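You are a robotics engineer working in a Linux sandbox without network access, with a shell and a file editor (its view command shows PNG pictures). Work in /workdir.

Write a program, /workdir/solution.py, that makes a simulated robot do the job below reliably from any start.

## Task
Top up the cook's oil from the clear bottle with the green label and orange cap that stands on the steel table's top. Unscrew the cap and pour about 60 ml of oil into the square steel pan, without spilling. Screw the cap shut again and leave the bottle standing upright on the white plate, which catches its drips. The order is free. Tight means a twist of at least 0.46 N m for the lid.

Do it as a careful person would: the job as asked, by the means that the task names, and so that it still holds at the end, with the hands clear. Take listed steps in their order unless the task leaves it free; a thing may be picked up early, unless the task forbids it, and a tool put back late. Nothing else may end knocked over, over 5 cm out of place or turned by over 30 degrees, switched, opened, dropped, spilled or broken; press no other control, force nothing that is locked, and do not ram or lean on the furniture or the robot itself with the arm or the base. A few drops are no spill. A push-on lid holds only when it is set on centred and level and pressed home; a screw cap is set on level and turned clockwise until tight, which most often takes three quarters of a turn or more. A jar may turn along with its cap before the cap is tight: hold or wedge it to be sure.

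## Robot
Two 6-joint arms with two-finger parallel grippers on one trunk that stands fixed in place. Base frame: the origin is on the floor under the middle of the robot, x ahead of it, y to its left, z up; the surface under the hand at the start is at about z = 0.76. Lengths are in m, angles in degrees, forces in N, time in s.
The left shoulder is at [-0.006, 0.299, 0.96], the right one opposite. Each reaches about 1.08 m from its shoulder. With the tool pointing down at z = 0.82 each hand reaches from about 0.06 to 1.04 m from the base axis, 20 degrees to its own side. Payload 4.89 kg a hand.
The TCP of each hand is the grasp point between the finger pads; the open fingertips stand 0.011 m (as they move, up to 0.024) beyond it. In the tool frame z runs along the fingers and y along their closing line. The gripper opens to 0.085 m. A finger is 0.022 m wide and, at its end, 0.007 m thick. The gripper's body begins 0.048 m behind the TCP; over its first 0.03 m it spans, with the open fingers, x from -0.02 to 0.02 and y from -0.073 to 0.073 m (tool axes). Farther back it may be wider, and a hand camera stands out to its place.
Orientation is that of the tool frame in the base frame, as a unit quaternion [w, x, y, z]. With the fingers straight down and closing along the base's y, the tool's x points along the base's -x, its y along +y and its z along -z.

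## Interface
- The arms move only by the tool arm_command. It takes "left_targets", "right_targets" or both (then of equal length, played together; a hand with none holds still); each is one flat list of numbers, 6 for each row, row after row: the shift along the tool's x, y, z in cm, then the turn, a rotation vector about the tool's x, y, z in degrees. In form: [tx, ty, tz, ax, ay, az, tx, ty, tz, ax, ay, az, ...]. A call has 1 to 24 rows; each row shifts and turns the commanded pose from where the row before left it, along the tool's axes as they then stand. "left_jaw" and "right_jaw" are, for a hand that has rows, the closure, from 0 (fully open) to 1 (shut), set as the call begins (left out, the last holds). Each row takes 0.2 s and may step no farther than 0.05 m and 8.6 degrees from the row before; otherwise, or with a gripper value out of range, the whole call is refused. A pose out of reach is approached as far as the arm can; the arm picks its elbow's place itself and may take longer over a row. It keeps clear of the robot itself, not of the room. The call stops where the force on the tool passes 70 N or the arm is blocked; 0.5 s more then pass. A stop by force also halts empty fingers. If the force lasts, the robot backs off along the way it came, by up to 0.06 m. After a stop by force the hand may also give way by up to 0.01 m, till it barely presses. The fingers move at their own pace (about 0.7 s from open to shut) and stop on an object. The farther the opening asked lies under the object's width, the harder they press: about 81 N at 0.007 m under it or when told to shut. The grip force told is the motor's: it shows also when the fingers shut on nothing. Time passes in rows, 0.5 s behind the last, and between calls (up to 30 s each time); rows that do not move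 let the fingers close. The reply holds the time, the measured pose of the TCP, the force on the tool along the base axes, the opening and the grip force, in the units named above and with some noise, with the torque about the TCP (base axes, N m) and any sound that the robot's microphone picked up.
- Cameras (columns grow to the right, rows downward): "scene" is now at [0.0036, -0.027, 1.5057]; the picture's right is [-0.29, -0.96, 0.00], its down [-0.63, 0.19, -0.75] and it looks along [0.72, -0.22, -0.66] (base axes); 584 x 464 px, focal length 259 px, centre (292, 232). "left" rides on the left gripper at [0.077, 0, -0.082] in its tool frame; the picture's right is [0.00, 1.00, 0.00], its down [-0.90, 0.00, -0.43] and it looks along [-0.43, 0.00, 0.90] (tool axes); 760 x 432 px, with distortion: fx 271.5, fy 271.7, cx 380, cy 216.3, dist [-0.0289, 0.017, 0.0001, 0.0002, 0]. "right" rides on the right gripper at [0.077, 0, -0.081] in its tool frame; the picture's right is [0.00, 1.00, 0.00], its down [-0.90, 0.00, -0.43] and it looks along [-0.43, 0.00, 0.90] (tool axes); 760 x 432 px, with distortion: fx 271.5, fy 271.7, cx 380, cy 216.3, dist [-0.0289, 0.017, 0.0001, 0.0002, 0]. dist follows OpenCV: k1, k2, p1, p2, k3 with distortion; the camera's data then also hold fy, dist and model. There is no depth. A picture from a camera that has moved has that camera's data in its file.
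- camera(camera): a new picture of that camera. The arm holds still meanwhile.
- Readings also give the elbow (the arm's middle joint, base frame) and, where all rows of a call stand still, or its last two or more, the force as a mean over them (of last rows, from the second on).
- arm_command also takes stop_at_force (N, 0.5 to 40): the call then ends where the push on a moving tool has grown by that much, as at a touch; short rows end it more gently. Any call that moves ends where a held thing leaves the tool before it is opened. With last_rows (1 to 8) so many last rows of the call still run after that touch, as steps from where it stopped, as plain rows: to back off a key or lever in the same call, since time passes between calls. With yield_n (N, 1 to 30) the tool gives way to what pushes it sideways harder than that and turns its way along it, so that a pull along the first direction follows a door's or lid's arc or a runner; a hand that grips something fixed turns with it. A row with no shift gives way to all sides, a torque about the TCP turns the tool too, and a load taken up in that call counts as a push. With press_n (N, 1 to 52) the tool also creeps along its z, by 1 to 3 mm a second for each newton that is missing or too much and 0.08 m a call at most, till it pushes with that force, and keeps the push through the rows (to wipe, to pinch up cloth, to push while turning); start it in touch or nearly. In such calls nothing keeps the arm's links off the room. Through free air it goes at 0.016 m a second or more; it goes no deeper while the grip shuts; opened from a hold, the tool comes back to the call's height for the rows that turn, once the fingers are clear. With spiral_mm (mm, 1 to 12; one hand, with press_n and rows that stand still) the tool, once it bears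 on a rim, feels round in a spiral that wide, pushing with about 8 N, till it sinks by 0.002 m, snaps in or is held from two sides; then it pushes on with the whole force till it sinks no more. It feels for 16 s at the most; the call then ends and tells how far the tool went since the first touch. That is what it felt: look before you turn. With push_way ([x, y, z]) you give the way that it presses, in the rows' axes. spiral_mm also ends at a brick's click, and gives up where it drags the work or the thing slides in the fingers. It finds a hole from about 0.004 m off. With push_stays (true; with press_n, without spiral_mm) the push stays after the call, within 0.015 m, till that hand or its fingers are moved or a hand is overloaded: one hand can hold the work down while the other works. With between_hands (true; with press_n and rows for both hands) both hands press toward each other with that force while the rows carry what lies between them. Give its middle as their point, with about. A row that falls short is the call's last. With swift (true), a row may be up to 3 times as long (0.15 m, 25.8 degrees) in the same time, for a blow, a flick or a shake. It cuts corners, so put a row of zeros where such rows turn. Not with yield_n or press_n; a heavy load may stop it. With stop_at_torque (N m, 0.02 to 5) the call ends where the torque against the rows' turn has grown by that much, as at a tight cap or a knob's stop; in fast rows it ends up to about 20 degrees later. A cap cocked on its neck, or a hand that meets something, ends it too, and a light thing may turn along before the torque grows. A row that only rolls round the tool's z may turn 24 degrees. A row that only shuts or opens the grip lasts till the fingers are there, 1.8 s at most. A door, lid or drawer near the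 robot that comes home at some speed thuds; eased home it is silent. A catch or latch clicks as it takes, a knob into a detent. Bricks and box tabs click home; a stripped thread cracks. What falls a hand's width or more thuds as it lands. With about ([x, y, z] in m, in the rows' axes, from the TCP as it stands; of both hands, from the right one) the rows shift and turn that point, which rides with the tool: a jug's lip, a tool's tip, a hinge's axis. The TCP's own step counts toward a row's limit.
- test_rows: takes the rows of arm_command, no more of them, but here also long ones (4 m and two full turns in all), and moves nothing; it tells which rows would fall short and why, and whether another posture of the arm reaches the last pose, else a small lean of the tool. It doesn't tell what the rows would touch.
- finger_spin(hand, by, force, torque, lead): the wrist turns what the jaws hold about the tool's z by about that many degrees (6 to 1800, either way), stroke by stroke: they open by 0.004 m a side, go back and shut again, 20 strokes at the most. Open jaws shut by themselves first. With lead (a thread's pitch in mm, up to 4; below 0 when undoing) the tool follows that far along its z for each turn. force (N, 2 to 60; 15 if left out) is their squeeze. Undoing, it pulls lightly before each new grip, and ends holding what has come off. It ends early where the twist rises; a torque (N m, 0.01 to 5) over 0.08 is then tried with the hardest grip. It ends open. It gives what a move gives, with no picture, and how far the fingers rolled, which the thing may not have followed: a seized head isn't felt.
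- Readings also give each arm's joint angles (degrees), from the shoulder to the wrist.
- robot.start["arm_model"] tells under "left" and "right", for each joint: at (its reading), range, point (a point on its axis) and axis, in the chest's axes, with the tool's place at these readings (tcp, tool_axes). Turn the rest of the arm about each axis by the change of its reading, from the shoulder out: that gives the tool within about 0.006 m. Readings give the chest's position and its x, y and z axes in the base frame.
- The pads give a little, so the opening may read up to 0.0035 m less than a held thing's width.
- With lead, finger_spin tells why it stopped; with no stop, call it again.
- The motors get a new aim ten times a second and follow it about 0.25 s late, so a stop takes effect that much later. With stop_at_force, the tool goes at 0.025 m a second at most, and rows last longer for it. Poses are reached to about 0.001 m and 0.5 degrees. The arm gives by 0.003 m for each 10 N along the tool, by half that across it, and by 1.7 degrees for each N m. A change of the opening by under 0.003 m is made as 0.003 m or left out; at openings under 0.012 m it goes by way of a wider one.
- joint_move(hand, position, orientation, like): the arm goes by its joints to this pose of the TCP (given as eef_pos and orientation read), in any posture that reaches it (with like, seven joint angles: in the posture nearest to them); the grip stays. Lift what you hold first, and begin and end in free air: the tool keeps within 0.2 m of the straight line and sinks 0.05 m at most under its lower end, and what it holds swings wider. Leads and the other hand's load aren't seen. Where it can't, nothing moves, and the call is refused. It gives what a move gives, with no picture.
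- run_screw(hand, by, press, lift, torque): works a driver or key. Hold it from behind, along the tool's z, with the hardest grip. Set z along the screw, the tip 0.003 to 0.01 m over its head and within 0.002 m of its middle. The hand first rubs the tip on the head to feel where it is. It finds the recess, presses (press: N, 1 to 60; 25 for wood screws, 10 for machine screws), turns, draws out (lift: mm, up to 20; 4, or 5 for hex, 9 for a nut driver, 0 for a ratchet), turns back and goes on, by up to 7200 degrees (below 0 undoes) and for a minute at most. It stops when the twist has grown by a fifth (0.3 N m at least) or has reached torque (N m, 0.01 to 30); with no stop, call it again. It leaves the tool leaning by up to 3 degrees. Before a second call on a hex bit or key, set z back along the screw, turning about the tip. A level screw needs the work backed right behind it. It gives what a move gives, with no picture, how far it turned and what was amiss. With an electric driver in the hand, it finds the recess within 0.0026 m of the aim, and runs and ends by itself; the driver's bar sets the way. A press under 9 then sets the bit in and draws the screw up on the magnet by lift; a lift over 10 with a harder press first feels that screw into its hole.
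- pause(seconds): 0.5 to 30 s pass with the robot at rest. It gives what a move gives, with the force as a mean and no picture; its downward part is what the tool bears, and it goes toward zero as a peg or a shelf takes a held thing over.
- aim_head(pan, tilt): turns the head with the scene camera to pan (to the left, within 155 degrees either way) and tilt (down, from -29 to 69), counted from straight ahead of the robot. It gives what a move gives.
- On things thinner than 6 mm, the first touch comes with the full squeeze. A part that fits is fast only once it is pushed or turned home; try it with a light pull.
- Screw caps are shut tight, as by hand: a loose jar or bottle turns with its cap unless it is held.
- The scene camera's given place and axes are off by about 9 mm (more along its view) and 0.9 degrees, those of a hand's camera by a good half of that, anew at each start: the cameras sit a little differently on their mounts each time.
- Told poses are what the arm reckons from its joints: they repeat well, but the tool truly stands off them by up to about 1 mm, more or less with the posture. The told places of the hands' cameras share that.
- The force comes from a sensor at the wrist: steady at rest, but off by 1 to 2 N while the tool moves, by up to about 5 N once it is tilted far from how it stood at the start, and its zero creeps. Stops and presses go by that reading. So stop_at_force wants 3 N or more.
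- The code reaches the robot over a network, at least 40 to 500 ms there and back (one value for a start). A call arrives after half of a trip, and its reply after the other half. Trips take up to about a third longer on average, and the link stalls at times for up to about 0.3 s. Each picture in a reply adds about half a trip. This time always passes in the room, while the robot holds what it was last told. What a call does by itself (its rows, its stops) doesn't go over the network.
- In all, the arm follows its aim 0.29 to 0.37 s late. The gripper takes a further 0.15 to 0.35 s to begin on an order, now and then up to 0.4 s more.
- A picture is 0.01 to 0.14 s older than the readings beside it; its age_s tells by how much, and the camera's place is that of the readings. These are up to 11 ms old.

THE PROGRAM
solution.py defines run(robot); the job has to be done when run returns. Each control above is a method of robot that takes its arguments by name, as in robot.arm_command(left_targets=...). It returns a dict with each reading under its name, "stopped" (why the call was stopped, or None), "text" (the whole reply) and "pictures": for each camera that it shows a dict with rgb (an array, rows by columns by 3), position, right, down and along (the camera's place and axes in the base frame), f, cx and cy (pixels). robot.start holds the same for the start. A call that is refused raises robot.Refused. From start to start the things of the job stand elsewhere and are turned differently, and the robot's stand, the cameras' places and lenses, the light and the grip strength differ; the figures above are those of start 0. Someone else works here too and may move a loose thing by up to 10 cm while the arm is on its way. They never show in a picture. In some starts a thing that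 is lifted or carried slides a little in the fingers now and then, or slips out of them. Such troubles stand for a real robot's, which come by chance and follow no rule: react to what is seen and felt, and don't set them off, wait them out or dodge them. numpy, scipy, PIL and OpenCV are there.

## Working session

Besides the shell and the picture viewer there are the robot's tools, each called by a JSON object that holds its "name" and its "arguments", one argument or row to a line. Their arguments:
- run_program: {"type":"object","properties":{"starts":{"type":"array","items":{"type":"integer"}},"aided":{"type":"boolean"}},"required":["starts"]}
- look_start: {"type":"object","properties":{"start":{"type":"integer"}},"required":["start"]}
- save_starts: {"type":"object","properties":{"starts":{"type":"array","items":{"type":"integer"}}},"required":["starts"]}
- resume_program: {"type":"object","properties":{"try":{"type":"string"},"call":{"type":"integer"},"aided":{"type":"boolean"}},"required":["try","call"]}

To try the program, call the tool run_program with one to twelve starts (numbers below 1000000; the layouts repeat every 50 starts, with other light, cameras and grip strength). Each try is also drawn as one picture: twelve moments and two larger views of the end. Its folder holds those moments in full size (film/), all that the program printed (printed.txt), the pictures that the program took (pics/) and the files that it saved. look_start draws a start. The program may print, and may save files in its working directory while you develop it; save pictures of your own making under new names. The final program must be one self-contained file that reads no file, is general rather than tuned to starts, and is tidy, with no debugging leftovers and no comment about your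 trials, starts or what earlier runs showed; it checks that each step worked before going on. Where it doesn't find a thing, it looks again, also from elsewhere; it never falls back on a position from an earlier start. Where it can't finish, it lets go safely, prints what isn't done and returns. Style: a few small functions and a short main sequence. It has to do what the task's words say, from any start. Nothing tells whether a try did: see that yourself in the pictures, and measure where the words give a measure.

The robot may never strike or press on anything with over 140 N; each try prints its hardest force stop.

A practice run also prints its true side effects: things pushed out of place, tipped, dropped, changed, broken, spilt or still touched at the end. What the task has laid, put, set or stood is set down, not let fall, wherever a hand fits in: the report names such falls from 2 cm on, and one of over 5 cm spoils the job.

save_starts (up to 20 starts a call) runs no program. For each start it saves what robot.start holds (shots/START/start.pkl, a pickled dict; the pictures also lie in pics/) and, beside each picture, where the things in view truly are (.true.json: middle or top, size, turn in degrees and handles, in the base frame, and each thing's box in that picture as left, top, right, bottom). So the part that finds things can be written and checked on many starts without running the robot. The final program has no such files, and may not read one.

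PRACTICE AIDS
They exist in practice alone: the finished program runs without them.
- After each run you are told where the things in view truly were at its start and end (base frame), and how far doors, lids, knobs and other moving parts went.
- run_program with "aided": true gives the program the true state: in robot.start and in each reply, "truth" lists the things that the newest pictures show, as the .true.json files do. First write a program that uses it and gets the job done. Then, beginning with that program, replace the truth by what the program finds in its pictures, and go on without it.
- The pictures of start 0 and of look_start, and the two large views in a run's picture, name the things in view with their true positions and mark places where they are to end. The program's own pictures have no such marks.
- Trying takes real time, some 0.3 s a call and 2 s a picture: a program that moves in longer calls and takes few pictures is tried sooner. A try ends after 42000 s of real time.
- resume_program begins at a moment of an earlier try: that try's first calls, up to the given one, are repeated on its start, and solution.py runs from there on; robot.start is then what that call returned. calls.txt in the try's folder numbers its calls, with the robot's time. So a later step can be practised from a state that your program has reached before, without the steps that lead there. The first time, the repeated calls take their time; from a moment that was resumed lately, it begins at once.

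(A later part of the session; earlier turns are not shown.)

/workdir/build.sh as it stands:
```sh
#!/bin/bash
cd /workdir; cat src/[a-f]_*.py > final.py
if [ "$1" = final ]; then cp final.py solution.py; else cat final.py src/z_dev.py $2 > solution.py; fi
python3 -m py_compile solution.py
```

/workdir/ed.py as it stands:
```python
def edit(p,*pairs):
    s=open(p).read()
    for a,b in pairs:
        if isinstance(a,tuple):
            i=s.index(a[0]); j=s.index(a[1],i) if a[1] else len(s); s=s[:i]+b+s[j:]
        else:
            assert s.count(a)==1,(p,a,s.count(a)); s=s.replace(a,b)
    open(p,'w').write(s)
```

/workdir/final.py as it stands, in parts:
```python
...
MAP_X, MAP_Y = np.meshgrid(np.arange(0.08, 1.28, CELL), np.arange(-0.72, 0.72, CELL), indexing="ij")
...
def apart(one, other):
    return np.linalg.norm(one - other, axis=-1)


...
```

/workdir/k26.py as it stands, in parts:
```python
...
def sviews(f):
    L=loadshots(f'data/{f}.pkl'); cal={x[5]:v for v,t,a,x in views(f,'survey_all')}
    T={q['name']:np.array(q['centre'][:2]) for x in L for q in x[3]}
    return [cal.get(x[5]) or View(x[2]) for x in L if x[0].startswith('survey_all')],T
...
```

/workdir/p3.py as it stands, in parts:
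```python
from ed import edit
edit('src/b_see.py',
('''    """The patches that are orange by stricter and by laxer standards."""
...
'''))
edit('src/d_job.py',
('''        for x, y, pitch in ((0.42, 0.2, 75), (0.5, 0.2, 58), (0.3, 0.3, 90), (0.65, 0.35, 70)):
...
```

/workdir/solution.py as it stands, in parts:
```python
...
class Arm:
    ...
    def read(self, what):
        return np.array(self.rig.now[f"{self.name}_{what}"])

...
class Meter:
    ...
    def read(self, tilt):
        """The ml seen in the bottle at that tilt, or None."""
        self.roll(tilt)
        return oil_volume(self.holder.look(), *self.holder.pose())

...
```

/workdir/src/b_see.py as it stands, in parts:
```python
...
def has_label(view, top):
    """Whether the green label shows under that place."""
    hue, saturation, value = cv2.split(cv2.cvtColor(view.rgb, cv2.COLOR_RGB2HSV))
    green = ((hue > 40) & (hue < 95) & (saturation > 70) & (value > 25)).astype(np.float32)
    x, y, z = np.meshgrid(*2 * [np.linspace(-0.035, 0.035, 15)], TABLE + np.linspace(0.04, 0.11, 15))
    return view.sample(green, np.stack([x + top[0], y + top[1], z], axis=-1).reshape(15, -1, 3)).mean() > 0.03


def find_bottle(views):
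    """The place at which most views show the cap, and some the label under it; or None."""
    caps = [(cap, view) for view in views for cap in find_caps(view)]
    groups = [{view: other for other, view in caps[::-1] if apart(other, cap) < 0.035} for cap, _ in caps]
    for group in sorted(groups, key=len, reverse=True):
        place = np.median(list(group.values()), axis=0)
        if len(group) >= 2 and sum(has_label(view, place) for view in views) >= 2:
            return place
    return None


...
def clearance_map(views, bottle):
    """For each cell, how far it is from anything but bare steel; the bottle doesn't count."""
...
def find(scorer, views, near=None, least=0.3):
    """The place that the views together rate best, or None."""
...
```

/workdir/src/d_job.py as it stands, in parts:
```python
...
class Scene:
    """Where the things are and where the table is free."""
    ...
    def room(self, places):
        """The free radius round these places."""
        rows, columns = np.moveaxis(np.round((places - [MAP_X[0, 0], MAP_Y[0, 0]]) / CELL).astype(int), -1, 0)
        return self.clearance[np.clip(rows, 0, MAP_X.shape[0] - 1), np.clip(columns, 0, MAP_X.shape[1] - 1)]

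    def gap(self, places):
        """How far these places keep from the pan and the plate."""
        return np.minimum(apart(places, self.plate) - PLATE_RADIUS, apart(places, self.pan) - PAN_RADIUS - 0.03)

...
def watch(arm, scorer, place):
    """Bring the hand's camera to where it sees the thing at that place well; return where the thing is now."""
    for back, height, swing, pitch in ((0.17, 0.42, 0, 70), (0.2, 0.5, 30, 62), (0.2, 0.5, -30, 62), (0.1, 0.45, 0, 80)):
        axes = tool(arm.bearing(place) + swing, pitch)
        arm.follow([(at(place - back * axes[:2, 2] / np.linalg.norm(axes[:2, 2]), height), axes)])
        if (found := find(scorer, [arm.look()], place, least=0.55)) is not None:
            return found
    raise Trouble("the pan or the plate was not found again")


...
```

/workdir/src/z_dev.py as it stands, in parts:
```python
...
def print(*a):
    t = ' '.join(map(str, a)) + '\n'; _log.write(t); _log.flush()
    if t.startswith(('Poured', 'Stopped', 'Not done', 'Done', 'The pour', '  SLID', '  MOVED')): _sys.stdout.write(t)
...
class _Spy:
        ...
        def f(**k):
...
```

```bash
cd /workdir && cat > p4.py <<'E'
from ed import edit
edit('src/b_see.py',
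('''        if len(group) >= 2 and sum(has_label(view, place) for view in views) >= 2:
''','''        labelled = [view for view in views if has_label(view, place)] if len(group) >= 2 else []
        if len(labelled) >= 2 or any(view in group for view in labelled):
'''))
edit('src/d_job.py',
('''    for back, height, swing, pitch in ((0.17, 0.42, 0, 70), (0.2, 0.5, 30, 62), (0.2, 0.5, -30, 62), (0.1, 0.45, 0, 80)):
''','''    lookouts = ((0.17, 0.42, 0, 70), (0.2, 0.5, 30, 62), (0.2, 0.5, -30, 62), (0.1, 0.45, 0, 80))
    for back, height, swing, pitch in lookouts:
'''))
E
python p4.py && ./build.sh dev && awk 'length>120' final.py; python k28.py; cat > k29.py <<'E'
# whole survey and work spot with the nine views
from k26 import *
def job(f):
    V,T=sviews(f); o=[]
    for W in (V[:7],V[:9]):
        b=find_bottle(W); p,q=find(pan_score,W),find(plate_score,W)
        S=Scene.__new__(Scene); S.bottle,S.pan,S.plate=T['vegetable oil bottle'],p,q; S.clearance=clearance_map(W,S.bottle)
        places=np.dstack([MAP_X,MAP_Y])[::4,::4].reshape(-1,2); fm=apart(places,(p+q)/2); room=np.minimum(S.room(places),S.gap(places)); k=np.argmin(fm-4*np.minimum(room,0.11)+9*(fm>0.35))
        o.append(f"b {b is not None and round(1000*apart(b,S.bottle))} pan {1000*apart(p,T['square steel pan']):.0f} plate {1000*apart(q,T['used plate']):.0f} spot {places[k]} {room[k]:.3f}")
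    return f+' '+' | '.join(o)
print('\n'.join(Pool(2).map(job,[f[5:-4] for f in sorted(glob.glob('data/r27/*.pkl'))])))
E
python k29.py
```

```text
79
('r14/58', 6, [(8, None), (None, None), (7, None)])
r27/134 b 6 pan 7 plate 0 spot [0.656 0.   ] 0.098 | b 2 pan 7 plate 0 spot [0.656 0.   ] 0.098
r27/155 b 3 pan 10 plate 5 spot [ 0.768 -0.016] 0.120 | b 2 pan 10 plate 5 spot [ 0.768 -0.016] 0.120
r27/158 b False pan 7 plate 1 spot [ 0.704 -0.016] 0.109 | b 3 pan 7 plate 1 spot [ 0.704 -0.016] 0.109
r27/168 b 2 pan 13 plate 6 spot [0.512 0.064] 0.106 | b 2 pan 13 plate 6 spot [0.512 0.064] 0.106
r27/184 b 5 pan 8 plate 6 spot [0.624 0.   ] 0.095 | b 2 pan 8 plate 6 spot [0.624 0.   ] 0.095
r27/205 b 5 pan 12 plate 10 spot [0.768 0.   ] 0.131 | b 3 pan 12 plate 10 spot [0.768 0.   ] 0.131
r27/208 b False pan 8 plate 8 spot [ 0.704 -0.016] 0.109 | b 4 pan 8 plate 8 spot [ 0.704 -0.016] 0.109
r27/218 b 1 pan 8 plate 3 spot [ 0.848 -0.016] 0.114 | b 1 pan 8 plate 3 spot [0.512 0.064] 0.110
r27/82 b 8 pan 7 plate 3 spot [ 0.608 -0.112] 0.113 | b 8 pan 7 plate 3 spot [ 0.608 -0.112] 0.113
r27/84 b 15 pan 7 plate 4 spot [0.64 0.  ] 0.093 | b 3 pan 7 plate 4 spot [0.64 0.  ] 0.093
r27/87 b 5 pan 2 plate 5 spot [0.56 0.  ] 0.098 | b 4 pan 2 plate 5 spot [0.56 0.  ] 0.098
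r27/88 b 6 pan 8 plate 4 spot [ 0.688 -0.032] 0.113 | b 6 pan 8 plate 4 spot [ 0.688 -0.032] 0.113
```

{"name": "run_program", "arguments": {
  "starts": [34,38,134,158,168,155],
  "aided": true
}}

```text
start 34: the program ran to its end; ended at 315 s after 254 calls; force stops 0; side effects: none; picture: runs/028_start34/film.png
truly, at the start (base frame, m): vegetable oil bottle middle [0.316, -0.154, 0.896], turned -26.0 degrees; square steel pan middle [0.56, -0.226, 0.81], turned 56.0 degrees; used plate middle [0.676, 0.196, 0.77], turned 98.0 degrees; lid middle [0.316, -0.154, 1.027], turned -26.0 degrees; small white bowl middle [0.39, -0.319, 0.791], turned 90.0 degrees; steel spoon middle [0.454, -0.388, 0.767], turned 27.0 degrees; eggshell chip middle [0.42, -0.234, 0.762], turned 90.0 degrees
truly, at the end (base frame, m): vegetable oil bottle middle [0.676, 0.203, 0.903], turned -34.0 degrees; square steel pan middle [0.56, -0.226, 0.81], turned 56.0 degrees; used plate middle [0.676, 0.196, 0.77], turned 98.0 degrees; lid middle [0.676, 0.203, 1.034], turned 8.0 degrees
  SLID left vegetable oil bottle [ 0.0217 -0.      0.0016] [ 0.0169 -0.0009  0.0009]
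  SLID left vegetable oil bottle [ 0.0244 -0.0006  0.004 ] [ 0.0205 -0.0009  0.0036]
Poured about 59 ml.
Done.

start 38: the program ran to its end; ended at 386 s after 215 calls; force stops 0; side effects: none; picture: runs/028_start38/film.png
truly, at the start (base frame, m): vegetable oil bottle middle [0.941, -0.225, 0.896], turned -95.0 degrees; square steel pan middle [0.89, 0.126, 0.81], turned -124.0 degrees; used plate middle [0.77, -0.235, 0.77], turned 85.0 degrees; egg middle [0.554, 0.212, 0.856], turned 1.0 degrees; egg middle [0.583, 0.27, 0.84], turned -20.0 degrees; egg middle [0.574, 0.193, 0.82], turned -7.0 degrees; egg middle [0.549, 0.238, 0.817], turned 36.0 degrees; lid middle [0.941, -0.225, 1.027], turned -95.0 degrees
truly, at the end (base frame, m): vegetable oil bottle middle [0.77, -0.237, 0.903], turned -67.0 degrees; square steel pan middle [0.89, 0.126, 0.81], turned -124.0 degrees; used plate middle [0.77, -0.235, 0.77], turned 85.0 degrees; lid middle [0.77, -0.237, 1.034], turned -25.0 degrees; egg middle [0.554, 0.212, 0.856], turned 1.0 degrees; egg middle [0.583, 0.27, 0.84], turned -20.0 degrees; egg middle [0.549, 0.29, 0.823], turned -55.0 degrees
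Poured about 62 ml.
Done.

start 134: the program ran to its end; ended at 353 s after 221 calls; force stops 0; side effects: none; picture: runs/028_start134/film.png
truly, at the start (base frame, m): vegetable oil bottle middle [0.316, -0.154, 0.896], turned -26.0 degrees; square steel pan middle [0.56, -0.226, 0.81], turned 56.0 degrees; used plate middle [0.676, 0.196, 0.77], turned 98.0 degrees; lid middle [0.316, -0.154, 1.027], turned -26.0 degrees; lid middle [0.275, 0.025, 0.818], turned 98.0 degrees; tub of ghee middle [0.275, 0.025, 0.79], turned 98.0 degrees
truly, at the end (base frame, m): vegetable oil bottle middle [0.673, 0.194, 0.903], turned 55.0 degrees; square steel pan middle [0.56, -0.226, 0.81], turned 56.0 degrees; used plate middle [0.676, 0.196, 0.77], turned 98.0 degrees; lid middle [0.673, 0.194, 1.034], turned 67.0 degrees
Poured about 62 ml.
Done.

start 158: the program ran to its end; ended at 417 s after 270 calls; force stops 0; side effects: none; picture: runs/028_start158/film.png
truly, at the start (base frame, m): vegetable oil bottle middle [0.267, -0.137, 0.896], turned 91.0 degrees; square steel pan middle [0.56, -0.226, 0.81], turned 56.0 degrees; used plate middle [0.645, 0.185, 0.77], turned -84.0 degrees; lid middle [0.267, -0.137, 1.027], turned 91.0 degrees; small white bowl middle [0.39, -0.319, 0.791], turned 90.0 degrees; egg middle [0.692, -0.351, 0.789], turned 20.0 degrees; steel spoon middle [0.455, -0.388, 0.767], turned 27.0 degrees; fried dough scrap middle [0.666, -0.481, 0.798], turned 90.0 degrees; egg middle [0.744, -0.456, 0.823], turned -25.0 degrees; egg middle [0.712, -0.39, 0.785], turned -46.0 degrees; lid middle [0.275, 0.025, 0.818], turned 98.0 degrees; egg middle [0.722, -0.31, 0.785], turned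 -61.0 degrees; dough ball middle [0.379, 0.195, 0.781]; egg middle [0.721, -0.432, 0.791], turned 129.0 degrees; egg middle [0.79, -0.47, 0.838], turned 148.0 degrees; egg middle [0.742, -0.351, 0.785], turned -116.0 degrees
truly, at the end (base frame, m): vegetable oil bottle middle [0.644, 0.184, 0.903], turned 53.0 degrees; square steel pan middle [0.56, -0.226, 0.81], turned 56.0 degrees; used plate middle [0.645, 0.185, 0.77], turned -84.0 degrees; lid middle [0.644, 0.184, 1.034], turned 127.0 degrees
  SLID left vegetable oil bottle [0.0213 0.0001 0.0021] [-0.0176  0.0004  0.0003]
Poured about 64 ml.
Done.

start 168: the program ran to its end; ended at 411 s after 241 calls; force stops 0; side effects: none; picture: runs/028_start168/film.png
truly, at the start (base frame, m): vegetable oil bottle middle [0.345, -0.088, 0.896], turned 139.0 degrees; square steel pan middle [0.61, -0.176, 0.81], turned 56.0 degrees; used plate middle [0.73, 0.162, 0.77], turned 179.0 degrees; lid middle [0.345, -0.088, 1.027], turned 139.0 degrees; small white bowl middle [0.44, -0.269, 0.791], turned 90.0 degrees; lid middle [0.325, 0.075, 0.818], turned 98.0 degrees; steel spoon middle [0.504, -0.338, 0.767], turned 27.0 degrees; eggshell chip middle [0.47, -0.184, 0.762], turned 90.0 degrees
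truly, at the end (base frame, m): vegetable oil bottle middle [0.73, 0.164, 0.903], turned 145.0 degrees; square steel pan middle [0.61, -0.176, 0.81], turned 56.0 degrees; used plate middle [0.73, 0.162, 0.77], turned 179.0 degrees; lid middle [0.73, 0.164, 1.034], turned -132.0 degrees
  SLID left vegetable oil bottle [ 0.0211 -0.0002  0.0006] [ 0.0176 -0.0001  0.0008]
Poured about 63 ml.
Done.

start 155: the program ran to its end; ended at 379 s after 239 calls; force stops 0; side effects: none; picture: runs/028_start155/film.png
truly, at the start (base frame, m): vegetable oil bottle middle [0.456, -0.199, 0.896], turned -32.0 degrees; square steel pan middle [0.71, -0.276, 0.81], turned 56.0 degrees; used plate middle [0.831, 0.243, 0.77], turned 19.0 degrees; lid middle [0.456, -0.199, 1.027], turned -32.0 degrees; small white bowl middle [0.54, -0.369, 0.791], turned 90.0 degrees; lid middle [0.425, -0.025, 0.818], turned 98.0 degrees; steel spoon middle [0.605, -0.438, 0.767], turned 27.0 degrees; eggshell chip middle [0.57, -0.284, 0.762], turned 90.0 degrees; tub of ghee middle [0.425, -0.025, 0.79], turned 98.0 degrees
truly, at the end (base frame, m): vegetable oil bottle middle [0.829, 0.241, 0.903], turned -30.0 degrees; square steel pan middle [0.71, -0.276, 0.81], turned 56.0 degrees; used plate middle [0.831, 0.243, 0.77], turned 19.0 degrees; lid middle [0.829, 0.241, 1.034], turned 24.0 degrees
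Poured about 64 ml.
Done.
```

```bash
cd /workdir && ./build.sh final && wc -l solution.py && awk 'length>120' solution.py | wc -l && grep -n -i -E "truth|aided|z_dev|debug|open\(|imwrite|pickle" solution.py; python3 -c "import ast;ast.parse(open('solution.py').read())"; cat solution.py | sed -n 1,420p
```

```text
1044 solution.py
0
"""Top up the pan with oil from the bottle, cap it again and stand it on the plate."""
import contextlib
import itertools

import cv2
import numpy as np
from scipy.optimize import least_squares
from scipy.spatial.transform import Rotation

UP = np.array([0.0, 0.0, 1.0])
TABLE = 0.76
DOSE = 60.0     # ml

# Sizes of the things, in m; the bottle's heights count from its foot.
MOUTH, MOUTH_RADIUS = 0.273, 0.011
CAP_TOP, CAP_MIDDLE, CAP_RADIUS, CAP_HEIGHT = 0.276, 0.263, 0.018, 0.026
RING_HEIGHT, RING_RADIUS = 0.2535, 0.0165       # the orange ring that stays on the neck
HALF_WIDTH, SQUARENESS = 0.038, 3.2             # the body's section is a superellipse
LABEL_FOOT, LABEL_TOP = 0.055, 0.133
PAN_OPENING, PAN_RIM, PAN_RADIUS = (0.146, 0.130), 0.10, 0.11
PLATE_RADIUS, PLATE_RIM, PLATE_FLOOR = 0.084, 0.019, 0.006

# Heights at which the fingers meet the cap and the body, and that of the hand that pours.
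CAP_HOLD, BODY_HOLD, POUR_HEIGHT = 0.268, 0.115, 0.19

# A finger pad's outline in the tool's frame: each edge's ends, its lighter side and how many points it gets.
PAD_EDGES = (((0.008, 0, 0.011), (-0.007, 0, 0.011), (0, -1, 0), 12),
             ((-0.011, 0, 0.007), (-0.011, 0, -0.025), (0, -1, 0), 12),
             ((0.011, 0.0013, 0.008), (0.011, 0.0013, -0.025), (0, 1, 0), 12),
             ((-0.011, 0.0005, -0.0265), (-0.011, 0.003, -0.0265), (0, 0, -1), 3))

# The map of the table, seen from above.
CELL = 0.004
MAP_X, MAP_Y = np.meshgrid(np.arange(0.08, 1.28, CELL), np.arange(-0.72, 0.72, CELL), indexing="ij")


class Trouble(Exception):
    """A step has failed."""


class Slipped(Trouble):
    """A held thing has left the fingers."""


def about_up(degrees):
    return Rotation.from_euler("z", degrees, degrees=True).as_matrix()


def at(place, height):
    return np.array([place[0], place[1], TABLE + height])


def apart(one, other):
    return np.linalg.norm(one - other, axis=-1)


# ---------------------------------------------------------------- seeing

class View:
    """A picture with its camera."""

    def __init__(self, picture):
        self.rgb = np.ascontiguousarray(picture["rgb"])
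        self.position = np.array(picture["position"], float)
        self.axes = np.array([picture["right"], picture["down"], picture["along"]], float)
        self.focal = np.array([picture["f"], picture.get("fy", picture["f"])])
        self.centre = np.array([picture["cx"], picture["cy"]]) - 0.5
        self.radial = np.array(picture.get("dist", (0, 0)))[:2]
        self.on_hand = "dist" in picture

    def stretch(self, flat):
        r2 = np.minimum(np.sum(flat ** 2, axis=-1, keepdims=True), 4.0)
        return 1 + self.radial[0] * r2 + self.radial[1] * r2 ** 2

    def project(self, points):
        local = (points - self.position) @ self.axes.T
        flat = local[..., :2] / np.maximum(local[..., 2:], 1e-4)
        return self.centre + self.focal * flat * self.stretch(flat)

    def rays(self, pixels):
        bent = flat = (np.asarray(pixels, float) - self.centre) / self.focal
        for _ in range(4):
            flat = bent / self.stretch(flat)
        rays = np.concatenate([flat, np.ones_like(flat[..., :1])], axis=-1) @ self.axes
        return rays / np.linalg.norm(rays, axis=-1, keepdims=True)

    def sample(self, image, points):
        pixels = self.project(points).astype(np.float32)
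        return cv2.remap(image, pixels, None, cv2.INTER_LINEAR, borderMode=cv2.BORDER_REPLICATE)

    def from_above(self, height):
        """The picture laid onto the map at that height over the table, and where it reaches."""
        points = np.dstack([MAP_X, MAP_Y, np.full_like(MAP_X, TABLE + height)])
        pixels = self.project(points)
        seen = np.all((pixels > 1) & (pixels < np.array(self.rgb.shape[1::-1]) - 2), axis=-1)
        if self.on_hand:    # its own fingers hide the lower middle
            across, down = np.moveaxis(pixels - self.centre, -1, 0)
            seen &= down < 32 + 0.45 * np.maximum(np.abs(across) - 150, 0)
        return self.sample(self.rgb.astype(np.float32), points), seen


def fit_edges(view, image, points, ways, freedoms, reach):
    """The shift that lays the points onto edges where the image rises along the ways, and its score up to 1."""
    shift, step = np.zeros(3), reach / 12
    for count in (12, 5, 4):
        grid = np.array(list(itertools.product(range(-count, count + 1), repeat=freedoms)))
        shifts = shift + step * grid @ np.eye(3)[:freedoms]
        smooth = cv2.GaussianBlur(image, (0, 0), 0.5 + 1000 * step)
        high, low = (view.sample(smooth, points + shifts[:, None] + side * (0.0004 + step / 2) * ways)
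                     for side in (1, -1))
        score = np.tanh(high - low).mean(axis=1)
        shift, step = shifts[score.argmax()], step / 3.2
    return shift, score.max()


def fit_pads(views, tip, axes, opening):
    """How far the finger pads show off their true place in the last of these hand views, and the fit's score."""
    gray = 2 * np.mean([np.log(view.rgb.mean(axis=2, dtype=np.float32) + 10) for view in views], axis=0)
    points = np.vstack([np.linspace(one, other, count) for one, other, _, count in PAD_EDGES]) + [0, opening / 2, 0]
    ways = np.vstack([count * [way] for _, _, way, count in PAD_EDGES])
    points, ways = (np.vstack([part, part * [1, -1, 1]]) @ axes.T for part in (points, ways))
    return fit_edges(views[-1], gray, tip + points, ways, 3, 0.02)


def unclipped(rgb):
    """Red, green and blue; an overexposed red is restored to that of an orange thing."""
    red, green, blue = cv2.split(rgb.astype(np.float32))
    return red + np.clip((red - 240) / 10, 0, 1) * np.maximum(1.7 * green - 0.7 * blue - red, 0), green, blue


def fit_cap(view, place):
    """The cap's exact place, from the outline of its top and its sides."""
    red, green, blue = unclipped(view.rgb)
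    orange = 8 * np.minimum(red - green, 1.5 * (green - blue)) / (red + 40)
    for reach in (0.012, 0.004):
        away = place - view.position[:2]
        spread = np.pi - np.arccos(min(CAP_RADIUS / np.linalg.norm(away), 1))
        angles = np.arctan2(*away[::-1]) + np.linspace(-spread, spread, 21)
        out = np.column_stack([np.cos(angles), np.sin(angles), 0 * angles])
        rim = out if view.position[2] > TABLE + CAP_TOP else -out
        sides, depths = np.repeat(out[[0, -1]], 8, axis=0), np.tile(np.linspace(0.003, 0.016, 8), 2)
        points = at(place, CAP_TOP) + np.vstack([CAP_RADIUS * rim, CAP_RADIUS * sides - depths[:, None] * UP])
        place = place + fit_edges(view, orange, points, -np.vstack([(rim + UP) / 2 ** 0.5, sides]), 2, reach)[0][:2]
    return place


def cap_middle(view, blob):
    """Where a cap that fills that blob would be, by its size and its known height; or None."""
    rays = view.rays(np.argwhere(blob)[:, ::-1])
    angles = (rays @ view.axes[2]) ** 3 / view.focal.prod()
    ray = angles @ rays / np.linalg.norm(angles @ rays)
    area = np.pi * CAP_RADIUS ** 2 * abs(ray[2]) + 2 * CAP_RADIUS * CAP_HEIGHT * np.hypot(*ray[:2])
    by_size = np.sqrt(area / angles.sum())
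    size_error = by_size * (0.025 + 0.5 / np.sqrt(len(rays)))
    miss = TABLE + CAP_MIDDLE - view.position[2] - by_size * ray[2]
    spread = (size_error * ray[2]) ** 2 + (0.004 + 0.008 * by_size) ** 2
    if miss ** 2 > 9 * spread:
        return None
    return view.position + ray * (by_size + miss * ray[2] * size_error ** 2 / spread)


def orange_blobs(view):
    """The patches that are orange by stricter and by laxer standards, and vividly so in a part."""
    rgb = cv2.GaussianBlur(view.rgb, (0, 0), 0.7)
    vivid = rgb[..., 2] < 0.42 * rgb[..., 0]
    for red, green, blue in (cv2.split(rgb.astype(np.float32)), unclipped(rgb)):
        yellowness = (green - blue) / np.maximum(red - blue, 1)
        for least, most in itertools.product((55, 75, 100), (0.63, 0.75)):
            mask = (red - blue > least) & (yellowness > 0.28) & (yellowness < most)
            mask = cv2.morphologyEx(mask.astype(np.uint8), cv2.MORPH_OPEN, np.ones((3, 3)))
            count, labels, stats, _ = cv2.connectedComponentsWithStats(
                cv2.morphologyEx(mask, cv2.MORPH_CLOSE, np.ones((5, 1))))
            blobs = (labels == k for k in range(1, count) if 30 < stats[k, cv2.CC_STAT_AREA] < 15000)
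            yield from (blob for blob in blobs if vivid[blob].mean() > 0.08)


def find_caps(view):
    """Places of the orange blobs that have the cap's outline, the likeliest first."""
    circle = CAP_RADIUS * rounded_box((2, 2), 1, 0, 24)[0]
    rims = np.vstack([np.column_stack([circle, np.full(24, z)]) for z in (-CAP_HEIGHT / 2, CAP_HEIGHT / 2)])
    found = []
    for blob in orange_blobs(view):
        if (middle := cap_middle(view, blob)) is not None:
            outline = cv2.convexHull(np.round(view.project(middle + rims) * 16).astype(np.int32))
            ideal = cv2.fillConvexPoly(np.zeros(blob.shape, np.uint8), outline, 1, shift=4) > 0
            found.append(((ideal & blob).sum() / (ideal | blob).sum(), middle[:2]))
    return [place for overlap, place in sorted(found, key=lambda f: -f[0]) if overlap > 0.66]


def cap_near(view, place):
    """The exact place of the cap that shows near that place, or None."""
    caps = sorted(find_caps(view), key=lambda cap: apart(cap, place) > 0.04)
    return next((fit_cap(view, cap) for cap in caps if apart(cap, place) < 0.15), None)


def find_ring(view, near):
    """The place of the orange ring on the open neck, or None."""
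    x, y = np.meshgrid(*2 * [np.arange(-160, 161) * 0.0003], indexing="ij")
    points = np.dstack([near[0] + x, near[1] + y, np.full_like(x, TABLE + RING_HEIGHT)])
    red, green, blue = unclipped(view.sample(view.rgb.astype(np.float32), points))
    orange = np.clip(np.minimum(red - green, 2 * (green - blue)) / 50, 0, 1)
    off = np.hypot(x, y)[80:-80, 80:-80] - RING_RADIUS
    wanted = (np.abs(off) < 0.0015) / np.sum(np.abs(off) < 0.0015)
    unwanted = (np.abs(off - 0.004) < 0.0015) / np.sum(np.abs(off - 0.004) < 0.0015)
    score = cv2.matchTemplate(orange, (wanted - unwanted).astype(np.float32), cv2.TM_CCORR)
    best = np.unravel_index(score.argmax(), score.shape)
    return points[80 + best[0], 80 + best[1], :2] if score.max() > 0.2 else None


def has_label(view, top):
    """Whether the green label shows under that place."""
    hue, saturation, value = cv2.split(cv2.cvtColor(view.rgb, cv2.COLOR_RGB2HSV))
    green = ((hue > 40) & (hue < 95) & (saturation > 70) & (value > 25)).astype(np.float32)
    x, y, z = np.meshgrid(*2 * [np.linspace(-0.035, 0.035, 15)], TABLE + np.linspace(0.04, 0.11, 15))
    return view.sample(green, np.stack([x + top[0], y + top[1], z], axis=-1).reshape(15, -1, 3)).mean() > 0.03


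def find_bottle(views):
    """The place at which most views show the cap, and some the label under it; or None."""
    caps = [(cap, view) for view in views for cap in find_caps(view)]
    groups = [{view: other for other, view in caps[::-1] if apart(other, cap) < 0.035} for cap, _ in caps]
    for group in sorted(groups, key=len, reverse=True):
        place = np.median(list(group.values()), axis=0)
        labelled = [view for view in views if has_label(view, place)] if len(group) >= 2 else []
        if len(labelled) >= 2 or any(view in group for view in labelled):
            return place
    return None


def rounded_box(size, corner, turn, count=120):
    """Points and outward normals round a rectangle with round corners."""
    angles = np.linspace(0, 2 * np.pi, count, endpoint=False)
    circle = np.column_stack([np.cos(angles), np.sin(angles)])
    core = np.array(size) / 2 - corner
    nearest = np.clip(circle * np.linalg.norm(np.array(size) / 2), -core, core)
    normals = circle * np.linalg.norm(np.array(size) / 2) - nearest
    normals /= np.linalg.norm(normals, axis=1, keepdims=True)
    spin = about_up(turn)[:2, :2].T
    return (nearest + corner * normals) @ spin, normals @ spin


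def kernel(points, weights):
    """A filter that takes the weighted mean of the map at these offsets."""
    half = int(np.abs(points).max() / CELL) + 4
    image = np.zeros((2 * half + 1, 2 * half + 1), np.float32)
    np.add.at(image, tuple(np.round(points / CELL).astype(int).T + half), weights / len(points))
    return cv2.GaussianBlur(image, (0, 0), 0.8)


def mean_over(image, inner, outer):
    """The mean of the map over a ring round each cell."""
    reach = np.arange(-int(outer / CELL), int(outer / CELL) + 1) * CELL
    distance = np.hypot(reach, reach[:, None])
    ring = ((distance >= inner) & (distance <= outer)).astype(np.float32)
    return cv2.filter2D(image.astype(np.float32), -1, ring / ring.sum(), borderType=cv2.BORDER_CONSTANT)


def slopes(image, blur=0.6):
    """Relative change of one channel per cell along x and y, as complex numbers."""
    level = cv2.GaussianBlur(np.log(image + 20), (0, 0), blur)
    return np.gradient(level, axis=0) + 1j * np.gradient(level, axis=1)


def match(field, points, wanted):
    """How well a field of directions agrees with the wanted ones round each cell, up to 1."""
    return sum(cv2.filter2D(part(field).astype(np.float32), -1, kernel(points, part(wanted)))
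               for part in (np.real, np.imag))


def pan_score(view):
    """A bright square rim round a dark, olive inside."""
    image, seen = view.from_above(PAN_RIM)
    red, green, blue = cv2.split(cv2.GaussianBlur(image, (0, 0), 1) + 5)
    olive = (blue < 0.92 * green) & (red > 0.85 * green) & (red < 1.4 * green) & (green < 135)
    slope = slopes(image[..., 2])
    field = slope / np.hypot(np.abs(slope), 0.06)
    rims = [rounded_box(PAN_OPENING, 0.022, turn) for turn in range(0, 180, 6)]
    score = np.max([match(field, points, normals @ [1, 1j]) for points, normals in rims], axis=0)
    return score * np.minimum(mean_over(olive, 0, 0.055) / 0.5, 1), mean_over(seen, 0, 0.095) > 0.93


def plate_score(view):
    """A round edge, lighter or darker than the table, with a plain white rim inside it."""
    image, seen = view.from_above(PLATE_RIM)
    white = (image.min(axis=2) > 0.75 * image.max(axis=2)) & (image.min(axis=2) > 110)
    slope = slopes(image.mean(axis=2))
    points, normals = rounded_box(2 * [2 * PLATE_RADIUS], PLATE_RADIUS, 0)
    score = match(slope ** 2 / (np.abs(slope) ** 2 + 0.015 ** 2), points, (normals @ [1, 1j]) ** 2)
    return score * mean_over(white, 0.045, 0.075) ** 2, mean_over(seen, 0, 0.09) > 0.93


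def clearance_map(views, bottle):
    """For each cell, how far it is from anything but bare steel; the bottle doesn't count."""
    busy, count = np.zeros_like(MAP_X), np.zeros_like(MAP_X)
    for view in views:
        image, seen = view.from_above(0.0)
        red, green, blue = (slopes(channel, 1.2) for channel in cv2.split(image))
        smooth = cv2.GaussianBlur(image, (0, 0), 1.5)
        edge = (np.abs(green) > 0.035) | (np.abs(red - blue) > 0.02)
        coloured = (smooth.min(axis=2) < 0.68 * smooth.max(axis=2)) | (smooth.max(axis=2) < 55)
        busy += seen * cv2.dilate((edge | coloured).astype(np.uint8), np.ones((3, 3)))
        count += seen
    free = (busy < 0.6 * count) | (np.hypot(MAP_X - bottle[0], MAP_Y - bottle[1]) < 0.06)
    free = cv2.morphologyEx(free.astype(np.uint8), cv2.MORPH_CLOSE, np.ones((5, 5)))
    return cv2.distanceTransform(free, cv2.DIST_L2, 5) * CELL


def find(scorer, views, near=None, least=0.3):
    """The place that the views together rate best, or None."""
    total, count = np.zeros_like(MAP_X), np.zeros_like(MAP_X)
    for score, seen in map(scorer, views):
        total += seen * (cv2.dilate(score, np.ones((5, 5))) if len(views) > 1 else score)
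        count += seen
    score = total / np.maximum(count, min(len(views), 2))
    if near is not None:
        score[np.hypot(MAP_X - near[0], MAP_Y - near[1]) > 0.15] = 0
    best = np.unravel_index(cv2.GaussianBlur(score, (0, 0), 1.0).argmax(), score.shape)
    return np.array([MAP_X[best], MAP_Y[best]]) if score[best] > least else None


def bottle_turn(view, place):
    """The turn of the bottle's flat sides about the vertical, from the label's lower edge; or None."""
    toward = (view.position[:2] - place) / np.linalg.norm(view.position[:2] - place)
    across, along = np.meshgrid(np.arange(-0.033, 0.0331, 0.001), np.arange(0.08, -0.02, -0.0002), indexing="ij")
    flat = place + along[..., None] * toward + across[..., None] * [-toward[1], toward[0]]
    points = np.dstack([flat, np.full_like(along, TABLE + LABEL_FOOT)])
    red, green, blue = cv2.split(view.sample(view.rgb.astype(np.float32), points))
    greenness = cv2.blur((green - np.maximum(red, 0.75 * blue)) / (green + red + 20), (3, 1))
    hit = greenness > max(0.4 * np.median(greenness.max(axis=1)), 0.03)
    edge = flat[np.arange(len(flat)), hit.argmax(axis=1)][hit.any(axis=1)]
    if len(edge) < 35:
        return None
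    hull = cv2.convexHull(1000 * np.vstack([edge, edge - 0.1 * toward]).astype(np.float32))
    edge = edge[[cv2.pointPolygonTest(hull, (1000 * point).tolist(), True) < 1.2 for point in edge]]

    def misses(guess):
        local = (edge - guess[:2]) @ about_up(guess[2])[:2, :2]
        return np.r_[np.linalg.norm(local, SQUARENESS, axis=1) - HALF_WIDTH, 0.15 * (guess[:2] - place)]

    fits = [least_squares(misses, [*place, turn], loss="cauchy", f_scale=0.001, x_scale=[0.001, 0.001, 2])
            for turn in range(0, 90, 15)]
    best = min(fits, key=lambda fit: fit.cost)
    return best.x[2] if len(edge) > 20 and np.median(np.abs(best.fun)) < 0.001 else None


def near_wall(view, tip, axes, along):
    """Points on the held bottle's near wall at these distances along it from the hand, and their colours."""
    along, across = np.meshgrid(along, np.arange(-0.026, 0.026, 0.0001), indexing="ij")
    depth = (HALF_WIDTH ** SQUARENESS - np.abs(across) ** SQUARENESS) ** (1 / SQUARENESS)
    wall = np.dstack([along, across, -depth]) @ axes.T
    return wall, cv2.split(view.sample(view.rgb.astype(np.float32), tip + wall))


def hold_height(view, tip, axes):
    """How high up the bottle the fingers are, by the label's upper edge; None if it has slid far."""
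    along = np.arange(0.002, 0.035, 0.0002)
    _, (red, green, _) = near_wall(view, tip, axes, along)
    greenness = cv2.blur(np.tanh(8 * (green - red) / (green + red + 20)), (1, 12)).mean(axis=1)
    step = greenness[:-12] - greenness[12:]
    hold = LABEL_TOP - along[step.argmax() + 6]
    return hold if step.max() > 0.3 and hold < BODY_HOLD + 0.012 else None


def oil_level(view, tip, axes):
    """How high the oil stands over the hand in the lying bottle, from its edge on the near wall; or None."""
    along = np.arange(0.026, 0.075, 0.001)
    wall, (red, green, blue) = near_wall(view, tip, axes, along)
    amber = np.clip((red - green) / (red + green + 10), 0, 1) + np.clip((red - blue) / (red + blue + 10), 0, 1) / 2
    levels, edges = np.arange(-0.02, 0.03, 0.00005), []
    for slope in np.linspace(-0.03, 0.03, 9):
        above = wall[..., 2] + slope * (along - along.mean())[:, None]
        count, total = (np.convolve(np.histogram(above, levels, weights=weights)[0], np.ones(20), "same")
                        for weights in (None, amber))
        mean = np.where(count > 330, total / np.maximum(count, 1), np.nan)
        step = np.nan_to_num(mean[:-20] - mean[20:])
        edges.append((step.max(), levels[step.argmax() + 10]))
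    contrast, level = max(edges)
    return level if contrast > 0.05 else None


def oil_volume(view, tip, axes):
    """The ml in the lying bottle, taken as a cylinder; or None."""
    level, hold = oil_level(view, tip, axes), hold_height(view, tip, axes)
    if level is None or hold is None:
        return None
    radius, stations = 0.0425, np.linspace(-0.005, 0.245, 50) - hold
    depth = np.clip((level - stations * axes[2, 0]) / radius, -1, 1)
    return 1e6 * np.ptp(stations) * radius ** 2 * np.mean(np.arccos(-depth) + depth * np.sqrt(1 - depth ** 2))


# ---------------------------------------------------------------- moving

def tool(azimuth, pitch=90.0, camera_up=False):
    """Tool axes for fingers that point that way and that far down, closing horizontally."""
    return Rotation.from_euler("ZYZ", [azimuth, 90 + pitch, 180 * camera_up], degrees=True).as_matrix()


class Rig:
    """The robot with its newest readings."""

    def __init__(self, robot):
        self.robot, self.now = robot, robot.start
        self.left, self.right = self.arms = Arm(self, "left"), Arm(self, "right")

    def call(self, control, **arguments):
        self.now = getattr(self.robot, control)(**arguments)
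        return self.now

    def look(self, camera):
        return View(self.robot.camera(camera=camera)["pictures"][camera])

    def park(self):
        """Both hands out of the way, the upper one first."""
        for arm in sorted(self.arms, key=lambda arm: -arm.pose()[0][2]):
            arm.park()


class Arm:
    """One arm: its kinematics, its camera and its moves."""
```

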